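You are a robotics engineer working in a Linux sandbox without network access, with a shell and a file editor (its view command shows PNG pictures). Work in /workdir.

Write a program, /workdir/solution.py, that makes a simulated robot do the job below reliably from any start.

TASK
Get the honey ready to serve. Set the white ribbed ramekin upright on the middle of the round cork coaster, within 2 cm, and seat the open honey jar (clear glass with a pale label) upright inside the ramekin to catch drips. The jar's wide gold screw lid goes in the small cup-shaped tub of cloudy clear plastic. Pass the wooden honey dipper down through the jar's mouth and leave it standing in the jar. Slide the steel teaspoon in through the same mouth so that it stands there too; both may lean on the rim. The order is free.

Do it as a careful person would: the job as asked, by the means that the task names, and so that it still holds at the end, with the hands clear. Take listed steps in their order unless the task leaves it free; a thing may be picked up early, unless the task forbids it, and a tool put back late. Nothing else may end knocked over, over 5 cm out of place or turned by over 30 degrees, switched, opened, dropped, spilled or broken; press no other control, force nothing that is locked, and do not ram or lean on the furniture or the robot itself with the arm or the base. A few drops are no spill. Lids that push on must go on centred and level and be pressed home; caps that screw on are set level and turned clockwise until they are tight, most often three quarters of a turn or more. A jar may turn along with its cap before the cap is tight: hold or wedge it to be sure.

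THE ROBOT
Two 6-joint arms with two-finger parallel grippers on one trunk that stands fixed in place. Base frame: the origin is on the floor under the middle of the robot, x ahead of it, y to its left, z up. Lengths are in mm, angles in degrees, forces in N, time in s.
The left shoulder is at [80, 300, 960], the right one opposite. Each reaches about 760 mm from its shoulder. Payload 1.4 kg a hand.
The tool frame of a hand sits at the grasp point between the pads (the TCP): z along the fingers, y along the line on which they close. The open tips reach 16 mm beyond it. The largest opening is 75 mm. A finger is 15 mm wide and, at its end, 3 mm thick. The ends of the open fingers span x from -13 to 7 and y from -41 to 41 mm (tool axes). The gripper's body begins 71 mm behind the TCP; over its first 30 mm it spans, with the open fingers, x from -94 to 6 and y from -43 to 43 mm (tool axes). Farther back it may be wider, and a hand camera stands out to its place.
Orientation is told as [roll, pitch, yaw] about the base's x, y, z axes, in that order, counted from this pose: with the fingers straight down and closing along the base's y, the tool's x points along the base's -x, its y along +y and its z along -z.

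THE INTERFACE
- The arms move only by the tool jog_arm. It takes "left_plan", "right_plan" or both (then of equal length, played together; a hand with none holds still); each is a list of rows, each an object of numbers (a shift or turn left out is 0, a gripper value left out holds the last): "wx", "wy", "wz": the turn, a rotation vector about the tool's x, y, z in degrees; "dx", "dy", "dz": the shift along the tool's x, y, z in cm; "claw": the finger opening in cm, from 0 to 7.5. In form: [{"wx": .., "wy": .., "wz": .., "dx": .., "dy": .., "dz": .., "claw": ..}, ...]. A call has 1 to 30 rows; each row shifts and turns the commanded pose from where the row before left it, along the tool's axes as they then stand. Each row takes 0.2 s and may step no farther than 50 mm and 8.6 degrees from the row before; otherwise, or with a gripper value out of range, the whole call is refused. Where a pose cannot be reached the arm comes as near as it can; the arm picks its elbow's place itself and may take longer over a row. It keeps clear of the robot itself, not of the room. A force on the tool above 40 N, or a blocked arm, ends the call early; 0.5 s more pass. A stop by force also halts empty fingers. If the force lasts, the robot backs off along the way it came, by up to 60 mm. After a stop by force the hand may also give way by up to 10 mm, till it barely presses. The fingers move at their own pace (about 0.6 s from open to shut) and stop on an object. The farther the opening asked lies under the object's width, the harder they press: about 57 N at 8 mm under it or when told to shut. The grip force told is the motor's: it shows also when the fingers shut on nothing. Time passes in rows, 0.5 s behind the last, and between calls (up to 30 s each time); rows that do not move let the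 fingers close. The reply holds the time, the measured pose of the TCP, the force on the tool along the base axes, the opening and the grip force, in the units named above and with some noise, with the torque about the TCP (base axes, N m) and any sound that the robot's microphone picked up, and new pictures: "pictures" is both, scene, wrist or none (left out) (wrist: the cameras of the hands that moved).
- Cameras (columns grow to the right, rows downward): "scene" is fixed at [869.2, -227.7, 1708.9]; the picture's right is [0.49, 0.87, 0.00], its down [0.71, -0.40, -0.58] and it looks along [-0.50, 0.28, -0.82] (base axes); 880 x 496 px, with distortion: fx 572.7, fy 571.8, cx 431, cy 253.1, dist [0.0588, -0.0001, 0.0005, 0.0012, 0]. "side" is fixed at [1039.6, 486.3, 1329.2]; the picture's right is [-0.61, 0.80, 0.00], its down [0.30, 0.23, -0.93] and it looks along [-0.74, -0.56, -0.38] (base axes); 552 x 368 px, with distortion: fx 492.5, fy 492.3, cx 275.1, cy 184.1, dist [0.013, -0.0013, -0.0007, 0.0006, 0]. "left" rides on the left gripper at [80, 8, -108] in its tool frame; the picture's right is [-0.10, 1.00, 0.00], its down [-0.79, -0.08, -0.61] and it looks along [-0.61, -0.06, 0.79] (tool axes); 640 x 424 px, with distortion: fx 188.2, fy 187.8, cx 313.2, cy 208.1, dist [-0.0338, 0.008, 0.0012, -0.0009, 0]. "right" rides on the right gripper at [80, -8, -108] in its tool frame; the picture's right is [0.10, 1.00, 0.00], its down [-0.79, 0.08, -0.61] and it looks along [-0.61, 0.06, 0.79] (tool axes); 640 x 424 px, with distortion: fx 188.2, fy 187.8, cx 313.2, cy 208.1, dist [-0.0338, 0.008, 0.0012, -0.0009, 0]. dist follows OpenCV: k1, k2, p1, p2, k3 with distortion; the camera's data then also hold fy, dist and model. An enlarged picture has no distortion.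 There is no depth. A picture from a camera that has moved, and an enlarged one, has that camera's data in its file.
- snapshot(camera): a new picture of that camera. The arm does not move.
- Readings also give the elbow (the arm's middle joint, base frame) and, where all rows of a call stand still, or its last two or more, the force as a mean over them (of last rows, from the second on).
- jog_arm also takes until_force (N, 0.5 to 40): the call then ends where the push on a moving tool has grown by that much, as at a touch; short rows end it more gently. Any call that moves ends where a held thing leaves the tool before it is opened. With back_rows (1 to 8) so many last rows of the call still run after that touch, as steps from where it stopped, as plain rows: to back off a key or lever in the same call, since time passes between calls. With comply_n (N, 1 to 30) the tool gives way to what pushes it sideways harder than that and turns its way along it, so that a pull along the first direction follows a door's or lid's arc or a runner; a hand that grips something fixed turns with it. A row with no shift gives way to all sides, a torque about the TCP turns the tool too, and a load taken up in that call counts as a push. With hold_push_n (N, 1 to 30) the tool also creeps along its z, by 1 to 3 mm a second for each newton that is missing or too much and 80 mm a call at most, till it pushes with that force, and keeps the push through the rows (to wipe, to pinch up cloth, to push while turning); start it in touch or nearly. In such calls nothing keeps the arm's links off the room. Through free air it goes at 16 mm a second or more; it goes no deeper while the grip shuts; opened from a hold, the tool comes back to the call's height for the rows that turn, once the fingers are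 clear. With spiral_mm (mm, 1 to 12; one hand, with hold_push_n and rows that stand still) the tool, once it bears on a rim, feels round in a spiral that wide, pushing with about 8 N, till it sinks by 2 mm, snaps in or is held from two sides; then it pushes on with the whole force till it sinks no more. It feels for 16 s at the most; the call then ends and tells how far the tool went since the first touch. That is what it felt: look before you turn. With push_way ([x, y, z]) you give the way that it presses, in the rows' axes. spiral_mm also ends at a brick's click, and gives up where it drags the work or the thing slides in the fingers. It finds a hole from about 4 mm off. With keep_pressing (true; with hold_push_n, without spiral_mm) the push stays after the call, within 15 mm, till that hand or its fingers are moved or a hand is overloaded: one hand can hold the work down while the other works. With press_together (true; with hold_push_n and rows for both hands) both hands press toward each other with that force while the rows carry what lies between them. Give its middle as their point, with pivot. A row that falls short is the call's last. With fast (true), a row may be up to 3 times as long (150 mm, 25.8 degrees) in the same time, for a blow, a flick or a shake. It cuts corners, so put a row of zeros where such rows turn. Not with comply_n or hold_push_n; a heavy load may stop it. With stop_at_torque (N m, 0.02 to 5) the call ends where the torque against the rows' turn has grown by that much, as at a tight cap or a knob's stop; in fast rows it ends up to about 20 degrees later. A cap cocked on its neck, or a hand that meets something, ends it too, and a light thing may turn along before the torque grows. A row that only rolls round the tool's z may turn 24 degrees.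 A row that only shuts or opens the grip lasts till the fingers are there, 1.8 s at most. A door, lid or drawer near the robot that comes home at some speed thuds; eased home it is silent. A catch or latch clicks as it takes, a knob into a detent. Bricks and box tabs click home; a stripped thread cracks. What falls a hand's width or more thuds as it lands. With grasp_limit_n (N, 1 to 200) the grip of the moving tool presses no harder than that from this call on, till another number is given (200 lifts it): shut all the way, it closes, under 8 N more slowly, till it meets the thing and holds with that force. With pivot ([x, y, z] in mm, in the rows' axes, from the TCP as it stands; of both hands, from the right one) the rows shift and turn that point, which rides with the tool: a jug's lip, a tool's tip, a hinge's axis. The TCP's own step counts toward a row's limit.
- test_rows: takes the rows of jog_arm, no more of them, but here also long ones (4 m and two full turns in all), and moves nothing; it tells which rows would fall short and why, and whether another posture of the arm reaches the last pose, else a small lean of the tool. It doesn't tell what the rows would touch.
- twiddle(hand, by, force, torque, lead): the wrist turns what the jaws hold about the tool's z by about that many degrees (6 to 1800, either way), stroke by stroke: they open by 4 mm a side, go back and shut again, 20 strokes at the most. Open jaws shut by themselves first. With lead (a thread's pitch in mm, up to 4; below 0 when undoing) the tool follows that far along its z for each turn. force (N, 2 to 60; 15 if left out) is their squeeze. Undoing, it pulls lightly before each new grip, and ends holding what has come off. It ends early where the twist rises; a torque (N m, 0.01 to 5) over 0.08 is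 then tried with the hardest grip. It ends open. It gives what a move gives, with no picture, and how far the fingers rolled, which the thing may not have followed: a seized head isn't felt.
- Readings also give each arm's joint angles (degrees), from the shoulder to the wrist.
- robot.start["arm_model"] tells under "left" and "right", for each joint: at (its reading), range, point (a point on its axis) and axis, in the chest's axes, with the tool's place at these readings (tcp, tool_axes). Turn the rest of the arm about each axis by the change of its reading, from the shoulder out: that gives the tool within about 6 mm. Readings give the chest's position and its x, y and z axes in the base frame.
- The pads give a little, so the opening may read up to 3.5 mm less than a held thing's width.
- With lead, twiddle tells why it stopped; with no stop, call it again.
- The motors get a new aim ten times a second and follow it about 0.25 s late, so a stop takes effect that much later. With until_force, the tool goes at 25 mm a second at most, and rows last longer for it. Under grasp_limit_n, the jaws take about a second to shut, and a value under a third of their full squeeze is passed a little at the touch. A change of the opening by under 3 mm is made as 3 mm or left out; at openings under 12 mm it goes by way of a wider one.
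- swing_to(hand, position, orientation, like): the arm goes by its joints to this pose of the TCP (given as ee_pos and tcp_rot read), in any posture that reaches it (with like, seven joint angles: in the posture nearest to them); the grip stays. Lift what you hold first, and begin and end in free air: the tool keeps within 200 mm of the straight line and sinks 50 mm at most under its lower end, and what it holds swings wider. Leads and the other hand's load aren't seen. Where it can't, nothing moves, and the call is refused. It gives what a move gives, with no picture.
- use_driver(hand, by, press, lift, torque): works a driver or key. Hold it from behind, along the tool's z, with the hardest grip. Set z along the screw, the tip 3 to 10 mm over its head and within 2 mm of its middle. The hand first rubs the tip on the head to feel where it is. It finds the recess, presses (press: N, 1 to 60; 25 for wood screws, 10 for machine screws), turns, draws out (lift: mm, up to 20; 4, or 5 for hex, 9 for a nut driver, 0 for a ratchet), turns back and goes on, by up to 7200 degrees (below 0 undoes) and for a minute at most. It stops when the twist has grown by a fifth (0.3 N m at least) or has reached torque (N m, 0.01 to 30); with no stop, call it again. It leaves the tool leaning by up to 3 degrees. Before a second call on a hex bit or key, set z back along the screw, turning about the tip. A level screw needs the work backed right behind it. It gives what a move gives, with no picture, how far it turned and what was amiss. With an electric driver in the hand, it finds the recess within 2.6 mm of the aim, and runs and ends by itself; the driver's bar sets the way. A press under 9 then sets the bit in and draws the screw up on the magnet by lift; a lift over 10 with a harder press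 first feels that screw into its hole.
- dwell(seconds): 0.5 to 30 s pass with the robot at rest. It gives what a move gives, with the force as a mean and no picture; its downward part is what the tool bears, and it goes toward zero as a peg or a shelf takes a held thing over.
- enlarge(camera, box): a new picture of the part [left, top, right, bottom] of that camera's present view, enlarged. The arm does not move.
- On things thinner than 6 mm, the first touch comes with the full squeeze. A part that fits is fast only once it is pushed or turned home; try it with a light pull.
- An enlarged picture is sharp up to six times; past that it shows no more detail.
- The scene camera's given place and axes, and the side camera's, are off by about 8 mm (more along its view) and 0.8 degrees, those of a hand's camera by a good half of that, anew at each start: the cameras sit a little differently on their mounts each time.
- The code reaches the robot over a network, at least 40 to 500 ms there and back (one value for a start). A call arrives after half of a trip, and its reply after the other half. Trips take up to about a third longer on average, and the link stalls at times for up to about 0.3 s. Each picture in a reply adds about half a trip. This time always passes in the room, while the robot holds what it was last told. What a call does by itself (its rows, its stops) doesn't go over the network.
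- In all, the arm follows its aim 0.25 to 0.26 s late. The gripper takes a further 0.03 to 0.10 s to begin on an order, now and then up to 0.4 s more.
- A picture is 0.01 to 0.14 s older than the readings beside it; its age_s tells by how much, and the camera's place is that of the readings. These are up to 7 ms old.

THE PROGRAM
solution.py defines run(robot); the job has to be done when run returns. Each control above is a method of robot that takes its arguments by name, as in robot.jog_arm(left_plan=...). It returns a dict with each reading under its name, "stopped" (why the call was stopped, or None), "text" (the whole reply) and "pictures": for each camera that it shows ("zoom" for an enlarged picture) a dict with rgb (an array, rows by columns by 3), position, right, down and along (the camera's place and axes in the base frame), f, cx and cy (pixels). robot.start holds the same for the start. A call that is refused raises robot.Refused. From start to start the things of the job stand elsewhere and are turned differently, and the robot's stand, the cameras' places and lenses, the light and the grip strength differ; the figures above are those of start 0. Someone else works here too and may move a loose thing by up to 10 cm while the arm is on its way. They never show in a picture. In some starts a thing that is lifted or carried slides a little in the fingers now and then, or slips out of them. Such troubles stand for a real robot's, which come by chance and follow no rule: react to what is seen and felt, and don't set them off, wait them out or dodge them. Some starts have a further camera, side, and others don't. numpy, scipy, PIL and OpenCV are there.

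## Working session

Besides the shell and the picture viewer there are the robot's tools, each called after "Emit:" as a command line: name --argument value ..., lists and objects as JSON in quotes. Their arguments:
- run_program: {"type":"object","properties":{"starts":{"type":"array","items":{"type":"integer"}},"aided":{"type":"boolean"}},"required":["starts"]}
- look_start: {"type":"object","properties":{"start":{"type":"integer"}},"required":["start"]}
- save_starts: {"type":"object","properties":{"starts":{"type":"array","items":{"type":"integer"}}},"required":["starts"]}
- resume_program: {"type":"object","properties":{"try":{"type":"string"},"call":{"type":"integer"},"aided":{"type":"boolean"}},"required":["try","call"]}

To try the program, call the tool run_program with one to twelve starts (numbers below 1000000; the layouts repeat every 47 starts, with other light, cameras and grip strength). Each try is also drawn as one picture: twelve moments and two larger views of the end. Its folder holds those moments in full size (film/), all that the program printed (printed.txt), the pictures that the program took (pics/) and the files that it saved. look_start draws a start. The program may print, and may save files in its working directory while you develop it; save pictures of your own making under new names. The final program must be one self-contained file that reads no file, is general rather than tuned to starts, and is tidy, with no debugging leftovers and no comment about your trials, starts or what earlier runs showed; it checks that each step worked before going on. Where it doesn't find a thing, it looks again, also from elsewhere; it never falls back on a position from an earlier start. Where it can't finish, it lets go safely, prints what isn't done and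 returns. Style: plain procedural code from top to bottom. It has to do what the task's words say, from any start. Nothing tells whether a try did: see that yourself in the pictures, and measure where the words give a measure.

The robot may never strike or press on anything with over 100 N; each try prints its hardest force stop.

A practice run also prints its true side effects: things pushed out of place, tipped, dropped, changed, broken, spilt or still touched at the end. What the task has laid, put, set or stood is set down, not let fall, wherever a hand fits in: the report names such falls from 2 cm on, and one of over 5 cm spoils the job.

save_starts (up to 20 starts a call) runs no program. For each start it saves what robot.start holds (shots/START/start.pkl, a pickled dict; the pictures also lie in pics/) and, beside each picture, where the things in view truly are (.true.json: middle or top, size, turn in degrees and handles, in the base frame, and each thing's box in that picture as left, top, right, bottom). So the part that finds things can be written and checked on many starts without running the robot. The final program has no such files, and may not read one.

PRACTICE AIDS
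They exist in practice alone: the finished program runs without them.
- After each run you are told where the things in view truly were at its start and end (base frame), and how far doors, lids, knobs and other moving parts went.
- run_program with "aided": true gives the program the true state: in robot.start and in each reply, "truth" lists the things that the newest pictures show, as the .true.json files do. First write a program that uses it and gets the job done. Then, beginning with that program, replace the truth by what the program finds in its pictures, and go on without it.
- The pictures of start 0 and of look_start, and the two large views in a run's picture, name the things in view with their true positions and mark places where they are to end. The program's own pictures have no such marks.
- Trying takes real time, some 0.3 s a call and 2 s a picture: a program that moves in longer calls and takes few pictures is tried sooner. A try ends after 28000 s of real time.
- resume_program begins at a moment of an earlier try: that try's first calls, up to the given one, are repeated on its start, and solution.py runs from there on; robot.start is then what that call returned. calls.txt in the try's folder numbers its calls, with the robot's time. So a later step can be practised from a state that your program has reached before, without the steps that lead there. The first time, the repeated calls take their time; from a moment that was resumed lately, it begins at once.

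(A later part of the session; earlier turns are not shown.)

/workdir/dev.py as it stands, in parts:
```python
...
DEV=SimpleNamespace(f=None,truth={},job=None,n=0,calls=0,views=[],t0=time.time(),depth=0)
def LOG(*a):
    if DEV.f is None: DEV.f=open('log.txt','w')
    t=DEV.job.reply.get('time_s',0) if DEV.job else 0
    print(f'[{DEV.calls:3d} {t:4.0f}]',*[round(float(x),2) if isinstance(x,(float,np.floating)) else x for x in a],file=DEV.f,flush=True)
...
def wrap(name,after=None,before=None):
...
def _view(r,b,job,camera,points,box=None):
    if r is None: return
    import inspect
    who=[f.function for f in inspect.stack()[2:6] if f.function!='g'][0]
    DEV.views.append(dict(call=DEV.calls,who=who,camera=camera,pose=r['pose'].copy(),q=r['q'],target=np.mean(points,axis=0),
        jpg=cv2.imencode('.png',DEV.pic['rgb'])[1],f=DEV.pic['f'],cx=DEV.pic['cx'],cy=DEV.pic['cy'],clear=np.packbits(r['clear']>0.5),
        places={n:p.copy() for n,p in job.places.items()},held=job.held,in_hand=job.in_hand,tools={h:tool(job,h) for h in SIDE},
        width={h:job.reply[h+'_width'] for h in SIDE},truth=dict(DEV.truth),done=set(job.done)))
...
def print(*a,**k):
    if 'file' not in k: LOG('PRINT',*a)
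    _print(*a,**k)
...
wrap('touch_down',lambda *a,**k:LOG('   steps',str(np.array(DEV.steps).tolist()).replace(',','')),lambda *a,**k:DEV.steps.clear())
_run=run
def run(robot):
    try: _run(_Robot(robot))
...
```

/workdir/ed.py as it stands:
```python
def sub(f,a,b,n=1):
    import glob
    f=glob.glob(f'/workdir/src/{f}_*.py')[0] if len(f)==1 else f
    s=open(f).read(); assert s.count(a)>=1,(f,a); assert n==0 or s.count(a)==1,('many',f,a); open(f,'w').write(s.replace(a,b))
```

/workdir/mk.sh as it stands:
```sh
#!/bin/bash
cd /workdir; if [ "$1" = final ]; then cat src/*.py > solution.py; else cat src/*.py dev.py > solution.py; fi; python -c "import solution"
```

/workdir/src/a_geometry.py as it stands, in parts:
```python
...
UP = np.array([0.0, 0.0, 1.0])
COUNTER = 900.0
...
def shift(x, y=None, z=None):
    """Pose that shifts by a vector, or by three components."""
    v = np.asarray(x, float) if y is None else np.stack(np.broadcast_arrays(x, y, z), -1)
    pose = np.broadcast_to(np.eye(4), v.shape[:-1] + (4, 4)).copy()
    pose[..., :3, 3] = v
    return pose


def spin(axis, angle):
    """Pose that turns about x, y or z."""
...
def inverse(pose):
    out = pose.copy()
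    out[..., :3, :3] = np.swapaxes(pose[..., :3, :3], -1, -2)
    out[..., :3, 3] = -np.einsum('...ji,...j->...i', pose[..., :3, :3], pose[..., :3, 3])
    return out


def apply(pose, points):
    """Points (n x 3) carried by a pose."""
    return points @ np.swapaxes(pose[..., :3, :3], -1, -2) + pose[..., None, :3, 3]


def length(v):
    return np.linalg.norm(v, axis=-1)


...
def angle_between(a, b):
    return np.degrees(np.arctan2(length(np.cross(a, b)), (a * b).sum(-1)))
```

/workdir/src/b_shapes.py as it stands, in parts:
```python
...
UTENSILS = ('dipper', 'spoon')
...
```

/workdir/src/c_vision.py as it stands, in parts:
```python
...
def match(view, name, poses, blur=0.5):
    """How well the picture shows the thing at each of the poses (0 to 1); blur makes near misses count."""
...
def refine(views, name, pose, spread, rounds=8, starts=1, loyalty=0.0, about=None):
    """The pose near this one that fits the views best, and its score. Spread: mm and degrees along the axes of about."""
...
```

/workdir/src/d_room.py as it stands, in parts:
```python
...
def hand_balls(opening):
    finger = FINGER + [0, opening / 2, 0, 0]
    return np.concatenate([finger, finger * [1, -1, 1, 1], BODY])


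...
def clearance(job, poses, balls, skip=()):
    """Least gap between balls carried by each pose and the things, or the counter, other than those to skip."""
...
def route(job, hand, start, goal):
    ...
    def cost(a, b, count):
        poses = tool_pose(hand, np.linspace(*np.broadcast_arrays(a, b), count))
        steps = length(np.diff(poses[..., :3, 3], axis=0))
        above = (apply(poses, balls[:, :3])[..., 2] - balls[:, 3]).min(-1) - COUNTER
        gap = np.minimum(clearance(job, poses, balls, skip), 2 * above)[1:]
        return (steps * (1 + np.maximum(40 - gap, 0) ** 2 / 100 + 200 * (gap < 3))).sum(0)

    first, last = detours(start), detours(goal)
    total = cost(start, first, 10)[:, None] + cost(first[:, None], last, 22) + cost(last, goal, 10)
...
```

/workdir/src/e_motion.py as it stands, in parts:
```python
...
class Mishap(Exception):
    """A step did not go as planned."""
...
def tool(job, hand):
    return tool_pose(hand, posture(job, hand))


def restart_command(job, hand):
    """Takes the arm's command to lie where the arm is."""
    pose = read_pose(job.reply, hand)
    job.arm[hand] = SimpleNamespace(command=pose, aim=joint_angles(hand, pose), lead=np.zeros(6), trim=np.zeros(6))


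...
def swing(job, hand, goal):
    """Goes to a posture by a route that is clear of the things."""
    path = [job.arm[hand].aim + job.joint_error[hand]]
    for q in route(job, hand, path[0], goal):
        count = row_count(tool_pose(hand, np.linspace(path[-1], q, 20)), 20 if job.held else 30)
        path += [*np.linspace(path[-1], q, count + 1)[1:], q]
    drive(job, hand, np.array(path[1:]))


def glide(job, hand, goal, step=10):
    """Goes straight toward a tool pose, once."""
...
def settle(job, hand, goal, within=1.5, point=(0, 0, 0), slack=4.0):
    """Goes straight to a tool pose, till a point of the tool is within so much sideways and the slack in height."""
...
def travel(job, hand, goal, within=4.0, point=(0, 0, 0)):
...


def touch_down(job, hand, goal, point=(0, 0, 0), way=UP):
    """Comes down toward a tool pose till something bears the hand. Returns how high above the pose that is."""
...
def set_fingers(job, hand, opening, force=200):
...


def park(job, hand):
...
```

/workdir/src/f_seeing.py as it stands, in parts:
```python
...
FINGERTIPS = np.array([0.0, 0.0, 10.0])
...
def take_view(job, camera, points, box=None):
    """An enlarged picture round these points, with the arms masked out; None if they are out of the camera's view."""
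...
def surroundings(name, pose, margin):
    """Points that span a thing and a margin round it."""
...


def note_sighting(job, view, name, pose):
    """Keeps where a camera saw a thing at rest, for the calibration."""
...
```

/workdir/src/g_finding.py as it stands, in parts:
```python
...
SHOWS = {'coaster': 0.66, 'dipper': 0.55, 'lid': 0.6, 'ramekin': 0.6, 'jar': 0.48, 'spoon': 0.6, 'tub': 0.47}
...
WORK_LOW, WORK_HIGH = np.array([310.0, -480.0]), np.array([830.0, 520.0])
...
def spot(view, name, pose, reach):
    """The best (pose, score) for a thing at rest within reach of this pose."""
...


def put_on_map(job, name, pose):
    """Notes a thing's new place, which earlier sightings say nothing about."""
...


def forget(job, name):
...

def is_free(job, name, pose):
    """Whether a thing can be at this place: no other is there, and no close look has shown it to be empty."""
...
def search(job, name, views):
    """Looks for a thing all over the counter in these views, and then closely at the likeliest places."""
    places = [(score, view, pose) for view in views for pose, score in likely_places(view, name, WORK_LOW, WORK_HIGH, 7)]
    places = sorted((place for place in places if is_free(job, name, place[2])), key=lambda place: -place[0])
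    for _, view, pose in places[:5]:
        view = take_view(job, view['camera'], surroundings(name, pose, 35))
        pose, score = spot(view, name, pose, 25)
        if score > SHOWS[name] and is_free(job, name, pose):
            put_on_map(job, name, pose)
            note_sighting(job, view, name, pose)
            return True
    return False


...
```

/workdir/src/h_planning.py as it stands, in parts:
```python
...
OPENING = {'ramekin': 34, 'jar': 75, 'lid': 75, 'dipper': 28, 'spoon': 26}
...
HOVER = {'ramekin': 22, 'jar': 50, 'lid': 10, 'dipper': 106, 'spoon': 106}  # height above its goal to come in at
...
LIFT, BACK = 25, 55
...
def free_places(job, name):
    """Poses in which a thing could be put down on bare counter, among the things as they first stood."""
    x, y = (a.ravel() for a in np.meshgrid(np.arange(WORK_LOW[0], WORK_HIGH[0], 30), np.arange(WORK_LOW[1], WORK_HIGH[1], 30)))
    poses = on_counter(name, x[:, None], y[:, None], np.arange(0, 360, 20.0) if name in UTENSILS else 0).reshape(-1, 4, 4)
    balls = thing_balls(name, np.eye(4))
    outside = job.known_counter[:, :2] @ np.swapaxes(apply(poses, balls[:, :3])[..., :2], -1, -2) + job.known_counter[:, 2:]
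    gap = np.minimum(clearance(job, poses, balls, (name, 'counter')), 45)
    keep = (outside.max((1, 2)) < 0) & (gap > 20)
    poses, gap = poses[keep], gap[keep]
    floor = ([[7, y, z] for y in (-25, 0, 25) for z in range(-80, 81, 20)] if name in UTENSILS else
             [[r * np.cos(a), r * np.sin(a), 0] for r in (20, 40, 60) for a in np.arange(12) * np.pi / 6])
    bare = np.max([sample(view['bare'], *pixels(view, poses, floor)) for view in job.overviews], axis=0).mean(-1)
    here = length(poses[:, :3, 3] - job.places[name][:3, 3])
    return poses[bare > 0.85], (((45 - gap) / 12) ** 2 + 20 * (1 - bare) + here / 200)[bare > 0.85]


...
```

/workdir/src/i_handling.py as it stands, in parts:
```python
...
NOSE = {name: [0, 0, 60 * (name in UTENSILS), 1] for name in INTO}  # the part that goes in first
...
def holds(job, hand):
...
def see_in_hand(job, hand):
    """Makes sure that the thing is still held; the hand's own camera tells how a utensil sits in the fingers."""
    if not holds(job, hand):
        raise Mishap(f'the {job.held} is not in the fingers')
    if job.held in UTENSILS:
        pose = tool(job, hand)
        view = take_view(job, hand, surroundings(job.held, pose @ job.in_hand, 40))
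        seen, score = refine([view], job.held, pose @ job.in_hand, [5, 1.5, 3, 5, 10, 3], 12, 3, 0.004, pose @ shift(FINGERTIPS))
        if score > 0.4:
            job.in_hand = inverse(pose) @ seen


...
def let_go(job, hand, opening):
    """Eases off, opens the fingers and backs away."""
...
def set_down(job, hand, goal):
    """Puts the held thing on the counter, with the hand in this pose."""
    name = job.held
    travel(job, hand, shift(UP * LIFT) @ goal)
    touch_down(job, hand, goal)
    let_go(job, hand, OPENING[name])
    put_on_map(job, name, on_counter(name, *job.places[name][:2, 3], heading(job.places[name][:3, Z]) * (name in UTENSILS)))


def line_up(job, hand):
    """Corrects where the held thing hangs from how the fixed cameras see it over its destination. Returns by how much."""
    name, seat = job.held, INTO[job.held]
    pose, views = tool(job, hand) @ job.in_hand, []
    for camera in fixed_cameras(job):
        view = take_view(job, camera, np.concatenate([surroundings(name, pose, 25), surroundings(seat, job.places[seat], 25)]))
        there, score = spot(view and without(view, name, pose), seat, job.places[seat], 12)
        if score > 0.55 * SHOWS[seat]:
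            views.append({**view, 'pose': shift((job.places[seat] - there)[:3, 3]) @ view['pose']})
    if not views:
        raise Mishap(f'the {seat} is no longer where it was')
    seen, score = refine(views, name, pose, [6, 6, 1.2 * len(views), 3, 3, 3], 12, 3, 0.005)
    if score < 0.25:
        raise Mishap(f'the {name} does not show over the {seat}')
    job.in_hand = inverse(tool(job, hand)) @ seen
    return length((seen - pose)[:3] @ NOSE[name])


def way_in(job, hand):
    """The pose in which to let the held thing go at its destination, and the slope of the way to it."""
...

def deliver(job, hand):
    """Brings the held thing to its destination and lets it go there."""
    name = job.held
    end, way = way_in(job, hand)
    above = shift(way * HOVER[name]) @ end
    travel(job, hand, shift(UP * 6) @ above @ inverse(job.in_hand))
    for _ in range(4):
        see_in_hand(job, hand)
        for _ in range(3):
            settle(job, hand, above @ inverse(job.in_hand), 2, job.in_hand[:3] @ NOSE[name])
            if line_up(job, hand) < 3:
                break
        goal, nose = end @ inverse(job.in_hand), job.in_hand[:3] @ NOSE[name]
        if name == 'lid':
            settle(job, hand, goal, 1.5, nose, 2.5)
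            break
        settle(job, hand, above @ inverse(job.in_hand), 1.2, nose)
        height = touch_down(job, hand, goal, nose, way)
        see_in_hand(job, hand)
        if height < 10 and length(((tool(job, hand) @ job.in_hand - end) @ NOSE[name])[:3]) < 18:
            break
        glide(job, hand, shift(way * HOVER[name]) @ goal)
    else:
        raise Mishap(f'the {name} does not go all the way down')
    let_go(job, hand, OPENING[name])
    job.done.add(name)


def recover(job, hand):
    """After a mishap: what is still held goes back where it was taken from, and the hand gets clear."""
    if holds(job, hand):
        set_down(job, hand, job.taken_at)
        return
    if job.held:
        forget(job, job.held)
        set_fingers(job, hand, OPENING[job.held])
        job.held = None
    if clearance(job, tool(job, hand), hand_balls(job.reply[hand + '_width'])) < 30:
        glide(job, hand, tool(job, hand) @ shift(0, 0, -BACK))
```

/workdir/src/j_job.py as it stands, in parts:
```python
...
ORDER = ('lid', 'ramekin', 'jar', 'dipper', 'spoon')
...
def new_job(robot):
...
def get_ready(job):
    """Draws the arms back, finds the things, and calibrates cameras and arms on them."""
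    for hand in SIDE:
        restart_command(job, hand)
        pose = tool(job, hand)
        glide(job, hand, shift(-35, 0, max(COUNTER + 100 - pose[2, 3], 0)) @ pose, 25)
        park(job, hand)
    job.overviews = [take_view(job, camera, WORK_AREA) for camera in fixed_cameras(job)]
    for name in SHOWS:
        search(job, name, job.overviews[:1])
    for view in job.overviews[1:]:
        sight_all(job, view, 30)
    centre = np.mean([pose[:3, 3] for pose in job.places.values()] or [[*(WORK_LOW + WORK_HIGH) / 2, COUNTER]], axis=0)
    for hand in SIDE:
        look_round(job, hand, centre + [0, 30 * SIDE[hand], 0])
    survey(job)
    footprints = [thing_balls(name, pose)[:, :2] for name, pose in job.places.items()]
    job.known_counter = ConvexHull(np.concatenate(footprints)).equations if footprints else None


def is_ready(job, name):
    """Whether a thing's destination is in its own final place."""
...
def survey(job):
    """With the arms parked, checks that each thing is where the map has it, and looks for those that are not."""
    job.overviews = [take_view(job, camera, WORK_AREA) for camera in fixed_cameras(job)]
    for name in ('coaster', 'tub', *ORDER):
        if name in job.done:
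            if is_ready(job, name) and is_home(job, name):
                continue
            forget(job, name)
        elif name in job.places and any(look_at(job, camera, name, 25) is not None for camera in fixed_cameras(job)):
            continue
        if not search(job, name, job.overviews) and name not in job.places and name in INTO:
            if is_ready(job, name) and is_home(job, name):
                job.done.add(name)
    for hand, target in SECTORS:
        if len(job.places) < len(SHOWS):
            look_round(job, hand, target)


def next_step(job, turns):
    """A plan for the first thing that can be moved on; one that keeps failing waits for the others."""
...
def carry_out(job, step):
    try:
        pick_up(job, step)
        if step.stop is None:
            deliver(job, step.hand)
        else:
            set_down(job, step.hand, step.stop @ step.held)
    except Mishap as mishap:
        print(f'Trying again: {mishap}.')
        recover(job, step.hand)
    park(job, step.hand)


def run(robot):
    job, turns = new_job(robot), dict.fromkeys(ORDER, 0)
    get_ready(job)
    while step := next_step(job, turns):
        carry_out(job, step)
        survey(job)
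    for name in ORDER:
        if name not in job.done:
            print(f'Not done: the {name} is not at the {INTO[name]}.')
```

```bash
cd /workdir && grep -h "search\|look_at" runs/0{16,17,18,19,20,21,22}*/log.txt | grep -o "\(scene\|side\|left\|right\) [a-z]* [a-z]\{3\}0\.[0-9]*\|search [a-z]* [a-z]* True \['[a-z0-9.]*" | sed "s/\['//" | awk '{k=$1" "$2; if($1=="search")k=k" "$3; v=substr($NF,4); a[k]=a[k]" "v} END{for(k in a){n=split(a[k],b," "); asort(b); print k, n, b[1], b[int(n/4)+1], b[int(n/2)+1], b[n]}}' 2>/dev/null | sort || true; grep -h "search tub.*True" runs/0{16,17,18,19,20,21,22}*/log.txt | cut -c1-100
```

```text
left lid 26 0.44 0.51 0.63 0.72
left spoon 4 0.66 0.78 0.83 0.83
right dipper 1 0.86 0.86 0.86 0.86
right jar 2 0.43 0.43 0.54 0.54
right ramekin 2 0.71 0.71 0.79 0.79
scene coaster 29 0.75 0.86 0.89 0.94
scene dipper 24 0.79 0.80 0.88 0.92
scene jar 22 0.60 0.68 0.71 0.75
scene lid 5 0.67 0.72 0.76 0.82
scene ramekin 20 0.71 0.72 0.77 0.79
scene spoon 28 0.82 0.83 0.84 0.86
scene tub 29 0.18 0.23 0.52 0.81
search coaster scene 4 0.78 0.84 0.86 0.90
search dipper scene 4 0.79 0.79 0.88 0.92
search jar scene 4 0.61 0.68 0.72 0.73
search lid scene 17 0.64 0.71 0.72 0.78
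search ramekin scene 4 0.69 0.75 0.78 0.78
search spoon scene 4 0.82 0.83 0.83 0.86
search tub scene 6 0.48 0.53 0.80 0.86
side tub 13 0.08 0.10 0.10 0.26
[ 13   10] search tub scene True [-8.6 -9.6  0. ]
[ 13    9] search tub scene True [ -9.3 -11.2   0. ]
[ 13   10] search tub scene True [-8.6 -9.6 -0. ]
[ 13    9] search tub scene True [ -9.3 -11.2   0. ]
[ 13   10] search tub scene True [-8.6 -9.6  0. ]
[ 13   10] search tub scene True [-10.3 -10.2  -0. ]
[ 15   10] search tub scene True ['tub0.86'] [-8.6 -9.6 -0. ]
[ 81  100] search tub scene True ['tub0.53'] [ -69.1 -354.1   -0. ]
[ 15   10] search tub scene True ['tub0.78'] [ 2.5 -4.3 -0. ]
[ 15   10] search tub scene True ['tub0.80'] [ -9.4 -11.2  -0. ]
[ 79   92] search tub scene True ['tub0.48'] [  16.1 -329.4    0. ]
[ 15   11] search tub scene True ['tub0.81'] [-10.4 -10.2  -0. ]grep: runs/020*/log.txt: No such file or directory
grep: runs/021*/log.txt: No such file or directory
grep: runs/020*/log.txt: No such file or directory
grep: runs/021*/log.txt: No such file or directory
```

```bash
cd /workdir && python - <<'E'
from ed import sub
sub('g','''    for _, view, pose in places[:5]:
        view = take_view(job, view['camera'], surroundings(name, pose, 35))
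        pose, score = spot(view, name, pose, 25)
        if score > SHOWS[name] and is_free(job, name, pose):
            put_on_map(job, name, pose)
            note_sighting(job, view, name, pose)
            return True
    return False
''','''    best, best_score = None, SHOWS[name]
    for _, view, pose in places[:5]:
        view = take_view(job, view['camera'], surroundings(name, pose, 35))
        pose, score = spot(view, name, pose, 25)
        if score > best_score and is_free(job, name, pose):
            best, best_score = (view, name, pose), score
        if best_score > max(SHOWS[name], 0.62):
            break
    if best:
        put_on_map(job, *best[1:])
        note_sighting(job, *best)
    return best is not None
''')
sub('j','''    for name in ('coaster', 'tub', *ORDER):
        if name in job.done:
''','''    for name in ('coaster', 'lid', 'tub', 'ramekin', 'jar', *UTENSILS):
        if name == 'tub' and name in job.places and ('lid' in job.done or 'lid' not in job.places):
            continue  # the tub is known by the lid in it
        if name in job.done:
''')
sub('i','''        view = take_view(job, hand, surroundings(job.held, pose @ job.in_hand, 40))
        seen, score = refine([view], job.held, pose @ job.in_hand, [5, 1.5, 3, 5, 10, 3], 12, 3, 0.004, pose @ shift(FINGERTIPS))
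        if score > 0.4:
            job.in_hand = inverse(pose) @ seen
''','''        view, pinch = take_view(job, hand, surroundings(job.held, pose @ job.in_hand, 40)), pose @ shift(FINGERTIPS)
        slips = spin(Y, np.arange(-90, 91, 3.0))[:, None] @ shift(np.arange(-20, 21, 4.0)[:, None] * job.in_hand[:3, Z])
        poses = pinch @ slips.reshape(-1, 4, 4) @ shift(-FINGERTIPS) @ job.in_hand
        guesses = pose @ job.in_hand, poses[match(view, job.held, poses, 2).argmax()]
        seen, score = max((refine([view], job.held, guess, [4, 1.5, 3, 5, 4, 3], 10, 2, 0.004, pinch) for guess in guesses),
                          key=lambda fit: fit[1])
        if score > 0.6:
            job.in_hand = inverse(pose) @ seen
''')
sub('i','''    name = job.held
    end, way = way_in(job, hand)
    above = shift(way * HOVER[name]) @ end
    travel(job, hand, shift(UP * 6) @ above @ inverse(job.in_hand))
    for _ in range(4):
        see_in_hand(job, hand)
        for _ in range(3):
            settle(job, hand, above @ inverse(job.in_hand), 2, job.in_hand[:3] @ NOSE[name])
            if line_up(job, hand) < 3:
                break
        goal, nose = end @ inverse(job.in_hand), job.in_hand[:3] @ NOSE[name]
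        if name == 'lid':
            settle(job, hand, goal, 1.5, nose, 2.5)
            break
        settle(job, hand, above @ inverse(job.in_hand), 1.2, nose)
        height = touch_down(job, hand, goal, nose, way)
        see_in_hand(job, hand)
        if height < 10 and length(((tool(job, hand) @ job.in_hand - end) @ NOSE[name])[:3]) < 18:
            break
        glide(job, hand, shift(way * HOVER[name]) @ goal)
    else:
        raise Mishap(f'the {name} does not go all the way down')
    let_go(job, hand, OPENING[name])
    job.done.add(name)
''','''    name = job.held
    for _ in range(4):
        end, way = way_in(job, hand)
        if hover(job, hand, shift(way * HOVER[name]) @ end) and go_down(job, hand, end, way):
            let_go(job, hand, OPENING[name])
            job.done.add(name)
            return
    raise Mishap(f'the {name} does not go down into its place')
''')
sub('i','''def deliver(job, hand):''','''def nose_miss(job, hand, pose):
    """How far the held thing's nose is from where it would be in this pose."""
    return (pose - tool(job, hand) @ job.in_hand)[:3] @ NOSE[job.held]


def hover(job, hand, pose):
    """Brings the held thing into a pose just over its destination. Returns whether it has got there."""
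    name, planned = job.held, job.in_hand
    travel(job, hand, shift(UP * 6) @ pose @ inverse(planned))
    see_in_hand(job, hand)
    for _ in range(4):
        if angle_between(planned[:3, Z], job.in_hand[:3, Z]) > 14 and name in UTENSILS:
            return False
        settle(job, hand, pose @ inverse(job.in_hand), 2, job.in_hand[:3] @ NOSE[name])
        if line_up(job, hand) < 3:
            break
    settle(job, hand, pose @ inverse(job.in_hand), 1.2, job.in_hand[:3] @ NOSE[name])
    return length(nose_miss(job, hand, pose)[:2]) < 3.5


def go_down(job, hand, end, way):
    """Lowers the held thing into its last pose. Returns whether it has got there; if not, it is lifted again."""
    name = job.held
    goal, nose = end @ inverse(job.in_hand), job.in_hand[:3] @ NOSE[name]
    if name == 'lid':
        settle(job, hand, goal, 1.5, nose, 2.5)
        return holds(job, hand)
    height = touch_down(job, hand, goal, nose, way)
    see_in_hand(job, hand)
    if height < 10 and length(nose_miss(job, hand, end)) < 20:
        return True
    glide(job, hand, shift(way * HOVER[name]) @ goal)
    see_in_hand(job, hand)
    return False


def deliver(job, hand):''')
sub('j','''        print(f'Trying again: {mishap}.')
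        recover(job, step.hand)
    park(job, step.hand)


def run(robot):
    job, turns = new_job(robot), dict.fromkeys(ORDER, 0)
    get_ready(job)
    while step := next_step(job, turns):
        carry_out(job, step)
        survey(job)
    for name in ORDER:
''','''        print(f'Trying again: {mishap}.')
    withdraw(job, step.hand)


def run(robot):
    job, turns = new_job(robot), dict.fromkeys(ORDER, 0)
    try:
        get_ready(job)
        while step := next_step(job, turns):
            carry_out(job, step)
            survey(job)
    except (Mishap, robot.Refused) as trouble:
        print(f'Giving up: {trouble}.')
    for name in ORDER:
''')
s=open('src/i_handling.py').read(); i=s.index('def recover(')
s=s[:i]+'''def withdraw(job, hand):
    """Parks a hand. What it still holds goes back to where it was taken from, or else onto whatever lies below."""
    for attempt in range(4):
        try:
            if holds(job, hand) and attempt < 2:
                set_down(job, hand, job.taken_at)
            elif holds(job, hand):
                touch_down(job, hand, shift(UP * (job.taken_at - tool(job, hand))[2, 3]) @ tool(job, hand))
                let_go(job, hand, OPENING[job.held])
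            elif job.held:
                forget(job, job.held)
                set_fingers(job, hand, OPENING[job.held])
                job.held = None
            if clearance(job, tool(job, hand), hand_balls(job.reply[hand + '_width'])) < 20:
                glide(job, hand, tool(job, hand) @ shift(0, 0, -BACK / 2))
            return park(job, hand)
        except (Mishap, job.robot.Refused) as mishap:
            print(f'While drawing back: {mishap}.')
            restart_command(job, hand)
    raise Mishap(f'the {hand} arm cannot draw back')
'''
open('src/i_handling.py','w').write(s)
sub('d','''        above = (apply(poses, balls[:, :3])[..., 2] - balls[:, 3]).min(-1) - COUNTER
        gap = np.minimum(clearance(job, poses, balls, skip), 2 * above)[1:]
        return (steps * (1 + np.maximum(40 - gap, 0) ** 2 / 100 + 200 * (gap < 3))).sum(0)
''','''        above = (apply(poses, balls[:, :3])[..., 2] - balls[:, 3]).min(-1) - COUNTER
        gap = np.minimum(clearance(job, poses, balls, skip), 2 * above)[1:]
        fall = (above[1:] / 50) ** 2 if job.held else 0  # things are carried low
        return (steps * (1 + fall + np.maximum(40 - gap, 0) ** 2 / 100 + 200 * (gap < 3))).sum(0)
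''')
sub('e',"20 if job.held else 30","14 if job.held else 30")
sub('h','''    x, y = (a.ravel() for a in np.meshgrid(np.arange(WORK_LOW[0], WORK_HIGH[0], 30)''','''    x, y = (a.ravel() for a in np.meshgrid(np.arange(WORK_LOW[0], WORK_HIGH[0], 30)''')
sub('j','''    job.known_counter = ConvexHull(np.concatenate(footprints)).equations if footprints else None
''','''    if not footprints:
        raise Mishap('none of the things is to be seen')
    job.known_counter = ConvexHull(np.concatenate(footprints)).equations
''')
# dev: false scores of is_home
s=open('dev.py').read()
s=s.replace("_run=run\n",'''_ih=is_home
def _false(r,b,job):
    if not DEV.truth: return
    for n in ORDER:
        if n not in job.done and n in job.places and is_ready(job,n) and n!='lid':
            keep=dict(job.places),dict(job.mark); LOG('falsehome:'); _ih(job,n); job.places,job.mark=keep
wrap('survey',_false)
_run=run
''')
s=s.replace("inspect.stack()[2:6]","inspect.stack()[2:8]")
open('dev.py','w').write(s)
E
python t8.py | head -30; ./mk.sh
```

```text
[[ 459.08  -33.85  925.16]
 [ 474.58  -36.25  936.75]
 [ 489.52  -39.47  948.09]
 [ 503.85  -43.51  959.15]
 [ 517.52  -48.32  969.9 ]
 [ 530.5   -53.89  980.31]
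 [ 542.74  -60.19  990.36]
 [ 554.22  -67.17 1000.  ]
 [ 554.22  -67.17 1000.  ]
 [ 570.12  -59.65  996.64]
 [ 585.39  -52.42  991.91]
 [ 599.94  -45.52  985.85]
 [ 613.67  -39.    978.53]
 [ 626.5   -32.9   970.  ]
 [ 626.5   -32.9   970.  ]]
[0.09 0.08 0.08 0.07 0.05 0.04 0.02 0.   0.   0.   0.   0.   0.   0.   0.  ]
```

```bash
cd /workdir && python - <<'E'
from ed import sub
sub('i','''            if clearance(job, tool(job, hand), hand_balls(job.reply[hand + '_width'])) < 20:
                glide(job, hand, tool(job, hand) @ shift(0, 0, -BACK / 2))
''','''            if attempt < 3 and clearance(job, tool(job, hand), hand_balls(job.reply[hand + '_width'])) < 15:
                glide(job, hand, tool(job, hand) @ shift(0, 0, -BACK))
''')
E
./mk.sh
```

```text
(no output)
```

Emit:
run_program --starts '[0,1,2,5,7,21,26,43]' --aided true

```text
start 0: the program ran to its end; ended at 535 s after 555 calls; force stops 0; side effects: none; picture: runs/023_start0/film.png
truly, at the start (base frame, mm): ramekin middle [545.0, -221.0, 923.0], turned -89.0 degrees; coaster middle [589.0, -43.0, 903.0], turned 84.0 degrees; honey jar middle [467.0, 15.0, 948.0], turned 106.0 degrees; lid middle [460.0, 110.0, 907.0], turned -90.0 degrees; clear plastic tub middle [621.0, 129.0, 936.0], turned 76.0 degrees; honey dipper middle [451.0, -108.0, 912.0], turned 179.0 degrees; honey jar top [467.0, 15.0, 904.0], turned 106.0 degrees; teaspoon middle [547.0, 266.0, 907.0], turned 125.0 degrees; parsley sprig middle [662.0, -378.0, 909.0], turned 94.0 degrees; parsley sprig middle [712.0, -335.0, 909.0], turned 86.0 degrees
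truly, at the end (base frame, mm): ramekin middle [600.0, -41.0, 929.0], turned -74.0 degrees; coaster middle [589.0, -43.0, 903.0], turned 84.0 degrees; honey jar middle [604.0, -41.0, 962.0], turned 94.0 degrees; lid middle [620.0, 129.0, 911.0], turned -81.0 degrees; clear plastic tub middle [620.0, 129.0, 936.0], turned 76.0 degrees; honey dipper middle [591.0, -37.0, 983.0], turned 19.0 degrees; honey jar top [603.0, -41.0, 918.0], turned 94.0 degrees; teaspoon middle [547.0, 266.0, 907.0], turned 125.0 degrees; parsley sprig middle [662.0, -378.0, 909.0], turned 94.0 degrees
Not done: the ramekin is not at the coaster.
Not done: the jar is not at the ramekin.
Not done: the dipper is not at the jar.
Not done: the spoon is not at the jar.

start 1: the program ran to its end; ended at 310 s after 295 calls; force stops 0; side effects: none; picture: runs/023_start1/film.png
truly, at the start (base frame, mm): ramekin middle [651.0, -302.0, 923.0], turned -146.0 degrees; coaster middle [726.0, -164.0, 903.0], turned 175.0 degrees; honey jar middle [528.0, -119.0, 948.0], turned 70.0 degrees; lid middle [560.0, 10.0, 907.0], turned -90.0 degrees; clear plastic tub middle [715.0, -20.0, 936.0], turned -36.0 degrees; honey dipper middle [521.0, -264.0, 912.0], turned -87.0 degrees; honey jar top [528.0, -119.0, 904.0], turned 70.0 degrees; teaspoon middle [635.0, 255.0, 907.0], turned 35.0 degrees; parsley sprig middle [762.0, -478.0, 909.0], turned 94.0 degrees; parsley sprig middle [812.0, -435.0, 909.0], turned 86.0 degrees
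truly, at the end (base frame, mm): ramekin middle [729.0, -159.0, 929.0], turned -159.0 degrees; coaster middle [726.0, -164.0, 903.0], turned 175.0 degrees; honey jar middle [528.0, -119.0, 948.0], turned 70.0 degrees; lid middle [716.0, -20.0, 911.0], turned -66.0 degrees; clear plastic tub middle [716.0, -20.0, 936.0], turned -37.0 degrees; honey dipper middle [521.0, -264.0, 912.0], turned -87.0 degrees; honey jar top [528.0, -119.0, 904.0], turned 70.0 degrees; teaspoon middle [635.0, 255.0, 907.0], turned 35.0 degrees
Trying again: the jar is no longer where it was.
Not done: the jar is not at the ramekin.
Not done: the dipper is not at the jar.
Not done: the spoon is not at the jar.

start 2: the program ran to its end; ended at 453 s after 343 calls; force stops 0; side effects: none; picture: runs/023_start2/film.png
truly, at the start (base frame, mm): ramekin middle [662.0, -315.0, 923.0], turned 75.0 degrees; coaster middle [691.0, -116.0, 903.0], turned -132.0 degrees; honey jar middle [516.0, -103.0, 948.0], turned -127.0 degrees; lid middle [560.0, 10.0, 907.0], turned -90.0 degrees; clear plastic tub middle [685.0, 77.0, 936.0], turned 46.0 degrees; honey dipper middle [542.0, -236.0, 912.0], turned 69.0 degrees; honey jar top [516.0, -103.0, 904.0], turned -127.0 degrees; teaspoon middle [671.0, 184.0, 907.0], turned -177.0 degrees; parsley sprig middle [762.0, -478.0, 909.0], turned 94.0 degrees; parsley sprig middle [812.0, -435.0, 909.0], turned 86.0 degrees
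truly, at the end (base frame, mm): ramekin middle [699.0, -113.0, 929.0], turned 87.0 degrees; coaster middle [691.0, -116.0, 903.0], turned -132.0 degrees; honey jar middle [701.0, -111.0, 962.0], turned -143.0 degrees; lid middle [684.0, 78.0, 919.0], turned 165.0 degrees; clear plastic tub middle [684.0, 78.0, 936.0], turned 46.0 degrees; honey dipper middle [696.0, -118.0, 981.0], turned 52.0 degrees; honey jar top [701.0, -111.0, 918.0], turned -143.0 degrees; teaspoon middle [545.0, -129.0, 907.0], turned 140.0 degrees
Trying again: the spoon is no longer where it was.

start 5: the program ran to its end; ended at 559 s after 490 calls; force stops 0; side effects: none; picture: runs/023_start5/film.png
truly, at the start (base frame, mm): ramekin middle [582.0, -197.0, 923.0], turned 49.0 degrees; coaster middle [616.0, -34.0, 903.0], turned 129.0 degrees; honey jar middle [452.0, -33.0, 948.0], turned 1.0 degrees; lid middle [460.0, 110.0, 907.0], turned -90.0 degrees; clear plastic tub middle [570.0, 110.0, 936.0], turned 72.0 degrees; honey dipper middle [441.0, -240.0, 912.0], turned -108.0 degrees; honey jar top [452.0, -33.0, 904.0], turned 1.0 degrees; teaspoon middle [522.0, 363.0, 907.0], turned 57.0 degrees; parsley sprig middle [662.0, -378.0, 909.0], turned 94.0 degrees; parsley sprig middle [712.0, -335.0, 909.0], turned 86.0 degrees
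truly, at the end (base frame, mm): ramekin middle [624.0, -29.0, 929.0], turned 81.0 degrees; coaster middle [616.0, -34.0, 903.0], turned 129.0 degrees; honey jar middle [626.0, -28.0, 962.0], turned -10.0 degrees; lid middle [570.0, 110.0, 911.0], turned -82.0 degrees; clear plastic tub middle [570.0, 110.0, 936.0], turned 72.0 degrees; honey dipper middle [644.0, -27.0, 987.0], turned 179.0 degrees; honey jar top [626.0, -28.0, 918.0], turned -10.0 degrees; teaspoon middle [563.0, -29.0, 908.0], turned -79.0 degrees; parsley sprig middle [662.0, -378.0, 909.0], turned 94.0 degrees
Trying again: the right arm stopped: stopped in row 4 (right hand): the held thing left the tool; the commanded pose is now the measured one.
Trying again: the left arm stopped: stopped in row 9 (left hand): the held thing left the tool; the commanded pose is now the measured one.
Trying again: the right arm stopped: stopped in row 4 (right hand): the held thing left the tool; the commanded pose is now the measured one.
Trying again: the right arm stopped: stopped in row 1 (right hand): the held thing left the tool; the commanded pose is now the measured one.

start 7: the program ran to its end; ended at 483 s after 432 calls; force stops 0; side effects: teaspoon on the floor; picture: runs/023_start7/film.png
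truly, at the start (base frame, mm): ramekin middle [554.0, -200.0, 923.0], turned 69.0 degrees; coaster middle [602.0, -13.0, 903.0], turned -94.0 degrees; honey jar middle [419.0, 12.0, 948.0], turned 27.0 degrees; lid middle [460.0, 110.0, 907.0], turned -90.0 degrees; clear plastic tub middle [553.0, 124.0, 936.0], turned -22.0 degrees; honey dipper middle [457.0, -79.0, 912.0], turned 11.0 degrees; honey jar top [419.0, 12.0, 904.0], turned 27.0 degrees; teaspoon middle [455.0, 341.0, 907.0], turned 179.0 degrees; parsley sprig middle [662.0, -378.0, 909.0], turned 94.0 degrees; parsley sprig middle [712.0, -335.0, 909.0], turned 86.0 degrees
truly, at the end (base frame, mm): ramekin middle [610.0, -9.0, 929.0], turned 79.0 degrees; coaster middle [602.0, -13.0, 903.0], turned -94.0 degrees; honey jar middle [613.0, -9.0, 962.0], turned 14.0 degrees; lid middle [553.0, 124.0, 916.0], turned -84.0 degrees; clear plastic tub middle [553.0, 124.0, 936.0], turned -23.0 degrees; honey dipper middle [607.0, -15.0, 982.0], turned 43.0 degrees; honey jar top [613.0, -9.0, 918.0], turned 14.0 degrees; teaspoon middle [623.0, 246.0, 7.0], turned -98.0 degrees; parsley sprig middle [662.0, -378.0, 909.0], turned 94.0 degrees
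Trying again: the dipper cannot be brought to its place as it is held.
Trying again: the left arm stopped: stopped in row 23 (left hand): the held thing left the tool; the commanded pose is now the measured one.

start 21: the program ran to its end; ended at 297 s after 306 calls; force stops 0; side effects: none; picture: runs/023_start21/film.png
truly, at the start (base frame, mm): ramekin middle [637.0, -191.0, 923.0], turned -178.0 degrees; coaster middle [686.0, -67.0, 903.0], turned 109.0 degrees; honey jar middle [515.0, -8.0, 948.0], turned 89.0 degrees; lid middle [560.0, 110.0, 907.0], turned -90.0 degrees; clear plastic tub middle [708.0, 96.0, 936.0], turned -180.0 degrees; honey dipper middle [594.0, -58.0, 912.0], turned -90.0 degrees; honey jar top [515.0, -8.0, 904.0], turned 89.0 degrees; teaspoon middle [692.0, 249.0, 907.0], turned 57.0 degrees; parsley sprig middle [762.0, -378.0, 909.0], turned 94.0 degrees; parsley sprig middle [812.0, -335.0, 909.0], turned 86.0 degrees
truly, at the end (base frame, mm): ramekin middle [692.0, -75.0, 929.0], turned -178.0 degrees; coaster middle [686.0, -67.0, 903.0], turned 109.0 degrees; honey jar middle [550.0, 26.0, 948.0], turned 89.0 degrees; lid middle [707.0, 90.0, 911.0], turned -83.0 degrees; clear plastic tub middle [707.0, 90.0, 936.0], turned 176.0 degrees; honey dipper middle [594.0, -58.0, 912.0], turned -90.0 degrees; honey jar top [550.0, 26.0, 904.0], turned 89.0 degrees; teaspoon middle [692.0, 249.0, 907.0], turned 57.0 degrees
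Trying again: the jar is no longer where it was.
Not done: the jar is not at the ramekin.
Not done: the dipper is not at the jar.
Not done: the spoon is not at the jar.

start 26: the program ran to its end; ended at 558 s after 536 calls; force stops 0; side effects: none; picture: runs/023_start26/film.png
truly, at the start (base frame, mm): ramekin middle [635.0, -176.0, 923.0], turned -162.0 degrees; coaster middle [691.0, 72.0, 903.0], turned 78.0 degrees; honey jar middle [519.0, -1.0, 948.0], turned 8.0 degrees; lid middle [560.0, 110.0, 907.0], turned -90.0 degrees; clear plastic tub middle [726.0, 244.0, 936.0], turned 82.0 degrees; honey dipper middle [514.0, -241.0, 912.0], turned 72.0 degrees; honey jar top [519.0, -1.0, 904.0], turned 8.0 degrees; teaspoon middle [522.0, 287.0, 907.0], turned 86.0 degrees; parsley sprig middle [762.0, -378.0, 909.0], turned 94.0 degrees; parsley sprig middle [812.0, -335.0, 909.0], turned 86.0 degrees
truly, at the end (base frame, mm): ramekin middle [701.0, 72.0, 929.0], turned -112.0 degrees; coaster middle [691.0, 72.0, 903.0], turned 78.0 degrees; honey jar middle [556.0, -43.0, 948.0], turned 7.0 degrees; lid middle [726.0, 244.0, 920.0], turned -84.0 degrees; clear plastic tub middle [726.0, 244.0, 936.0], turned 82.0 degrees; honey dipper middle [514.0, -241.0, 912.0], turned 72.0 degrees; honey jar top [556.0, -43.0, 904.0], turned 7.0 degrees; teaspoon middle [522.0, 287.0, 907.0], turned 86.0 degrees
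Trying again: the jar is no longer where it was.
Trying again: the jar is no longer where it was.
Trying again: the jar is no longer where it was.
Not done: the jar is not at the ramekin.
Not done: the dipper is not at the jar.
Not done: the spoon is not at the jar.

start 43: the program ran to its end; ended at 672 s after 660 calls; force stops 0; side effects: none; picture: runs/023_start43/film.png
truly, at the start (base frame, mm): ramekin middle [592.0, -270.0, 923.0], turned -71.0 degrees; coaster middle [600.0, -86.0, 903.0], turned -84.0 degrees; honey jar middle [482.0, -24.0, 948.0], turned -167.0 degrees; lid middle [460.0, 60.0, 907.0], turned -90.0 degrees; clear plastic tub middle [627.0, 126.0, 936.0], turned 128.0 degrees; honey dipper middle [433.0, -318.0, 912.0], turned 175.0 degrees; honey jar top [482.0, -24.0, 904.0], turned -167.0 degrees; teaspoon middle [439.0, 249.0, 907.0], turned -101.0 degrees; parsley sprig middle [662.0, -428.0, 909.0], turned 94.0 degrees; parsley sprig middle [712.0, -385.0, 909.0], turned 86.0 degrees
truly, at the end (base frame, mm): ramekin middle [608.0, -81.0, 929.0], turned -50.0 degrees; coaster middle [600.0, -86.0, 903.0], turned -84.0 degrees; honey jar middle [611.0, -80.0, 962.0], turned -177.0 degrees; lid middle [631.0, 129.0, 934.0], turned -53.0 degrees; clear plastic tub middle [627.0, 126.0, 936.0], turned 128.0 degrees; honey dipper middle [598.0, -79.0, 982.0], turned 54.0 degrees; honey jar top [611.0, -80.0, 918.0], turned -177.0 degrees; teaspoon middle [609.0, -73.0, 979.0], turned -35.0 degrees; parsley sprig middle [662.0, -428.0, 909.0], turned 94.0 degrees
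Trying again: the lid does not show over the tub.
Trying again: the lid does not show over the tub.
Trying again: the spoon cannot be brought to its place as it is held.
```

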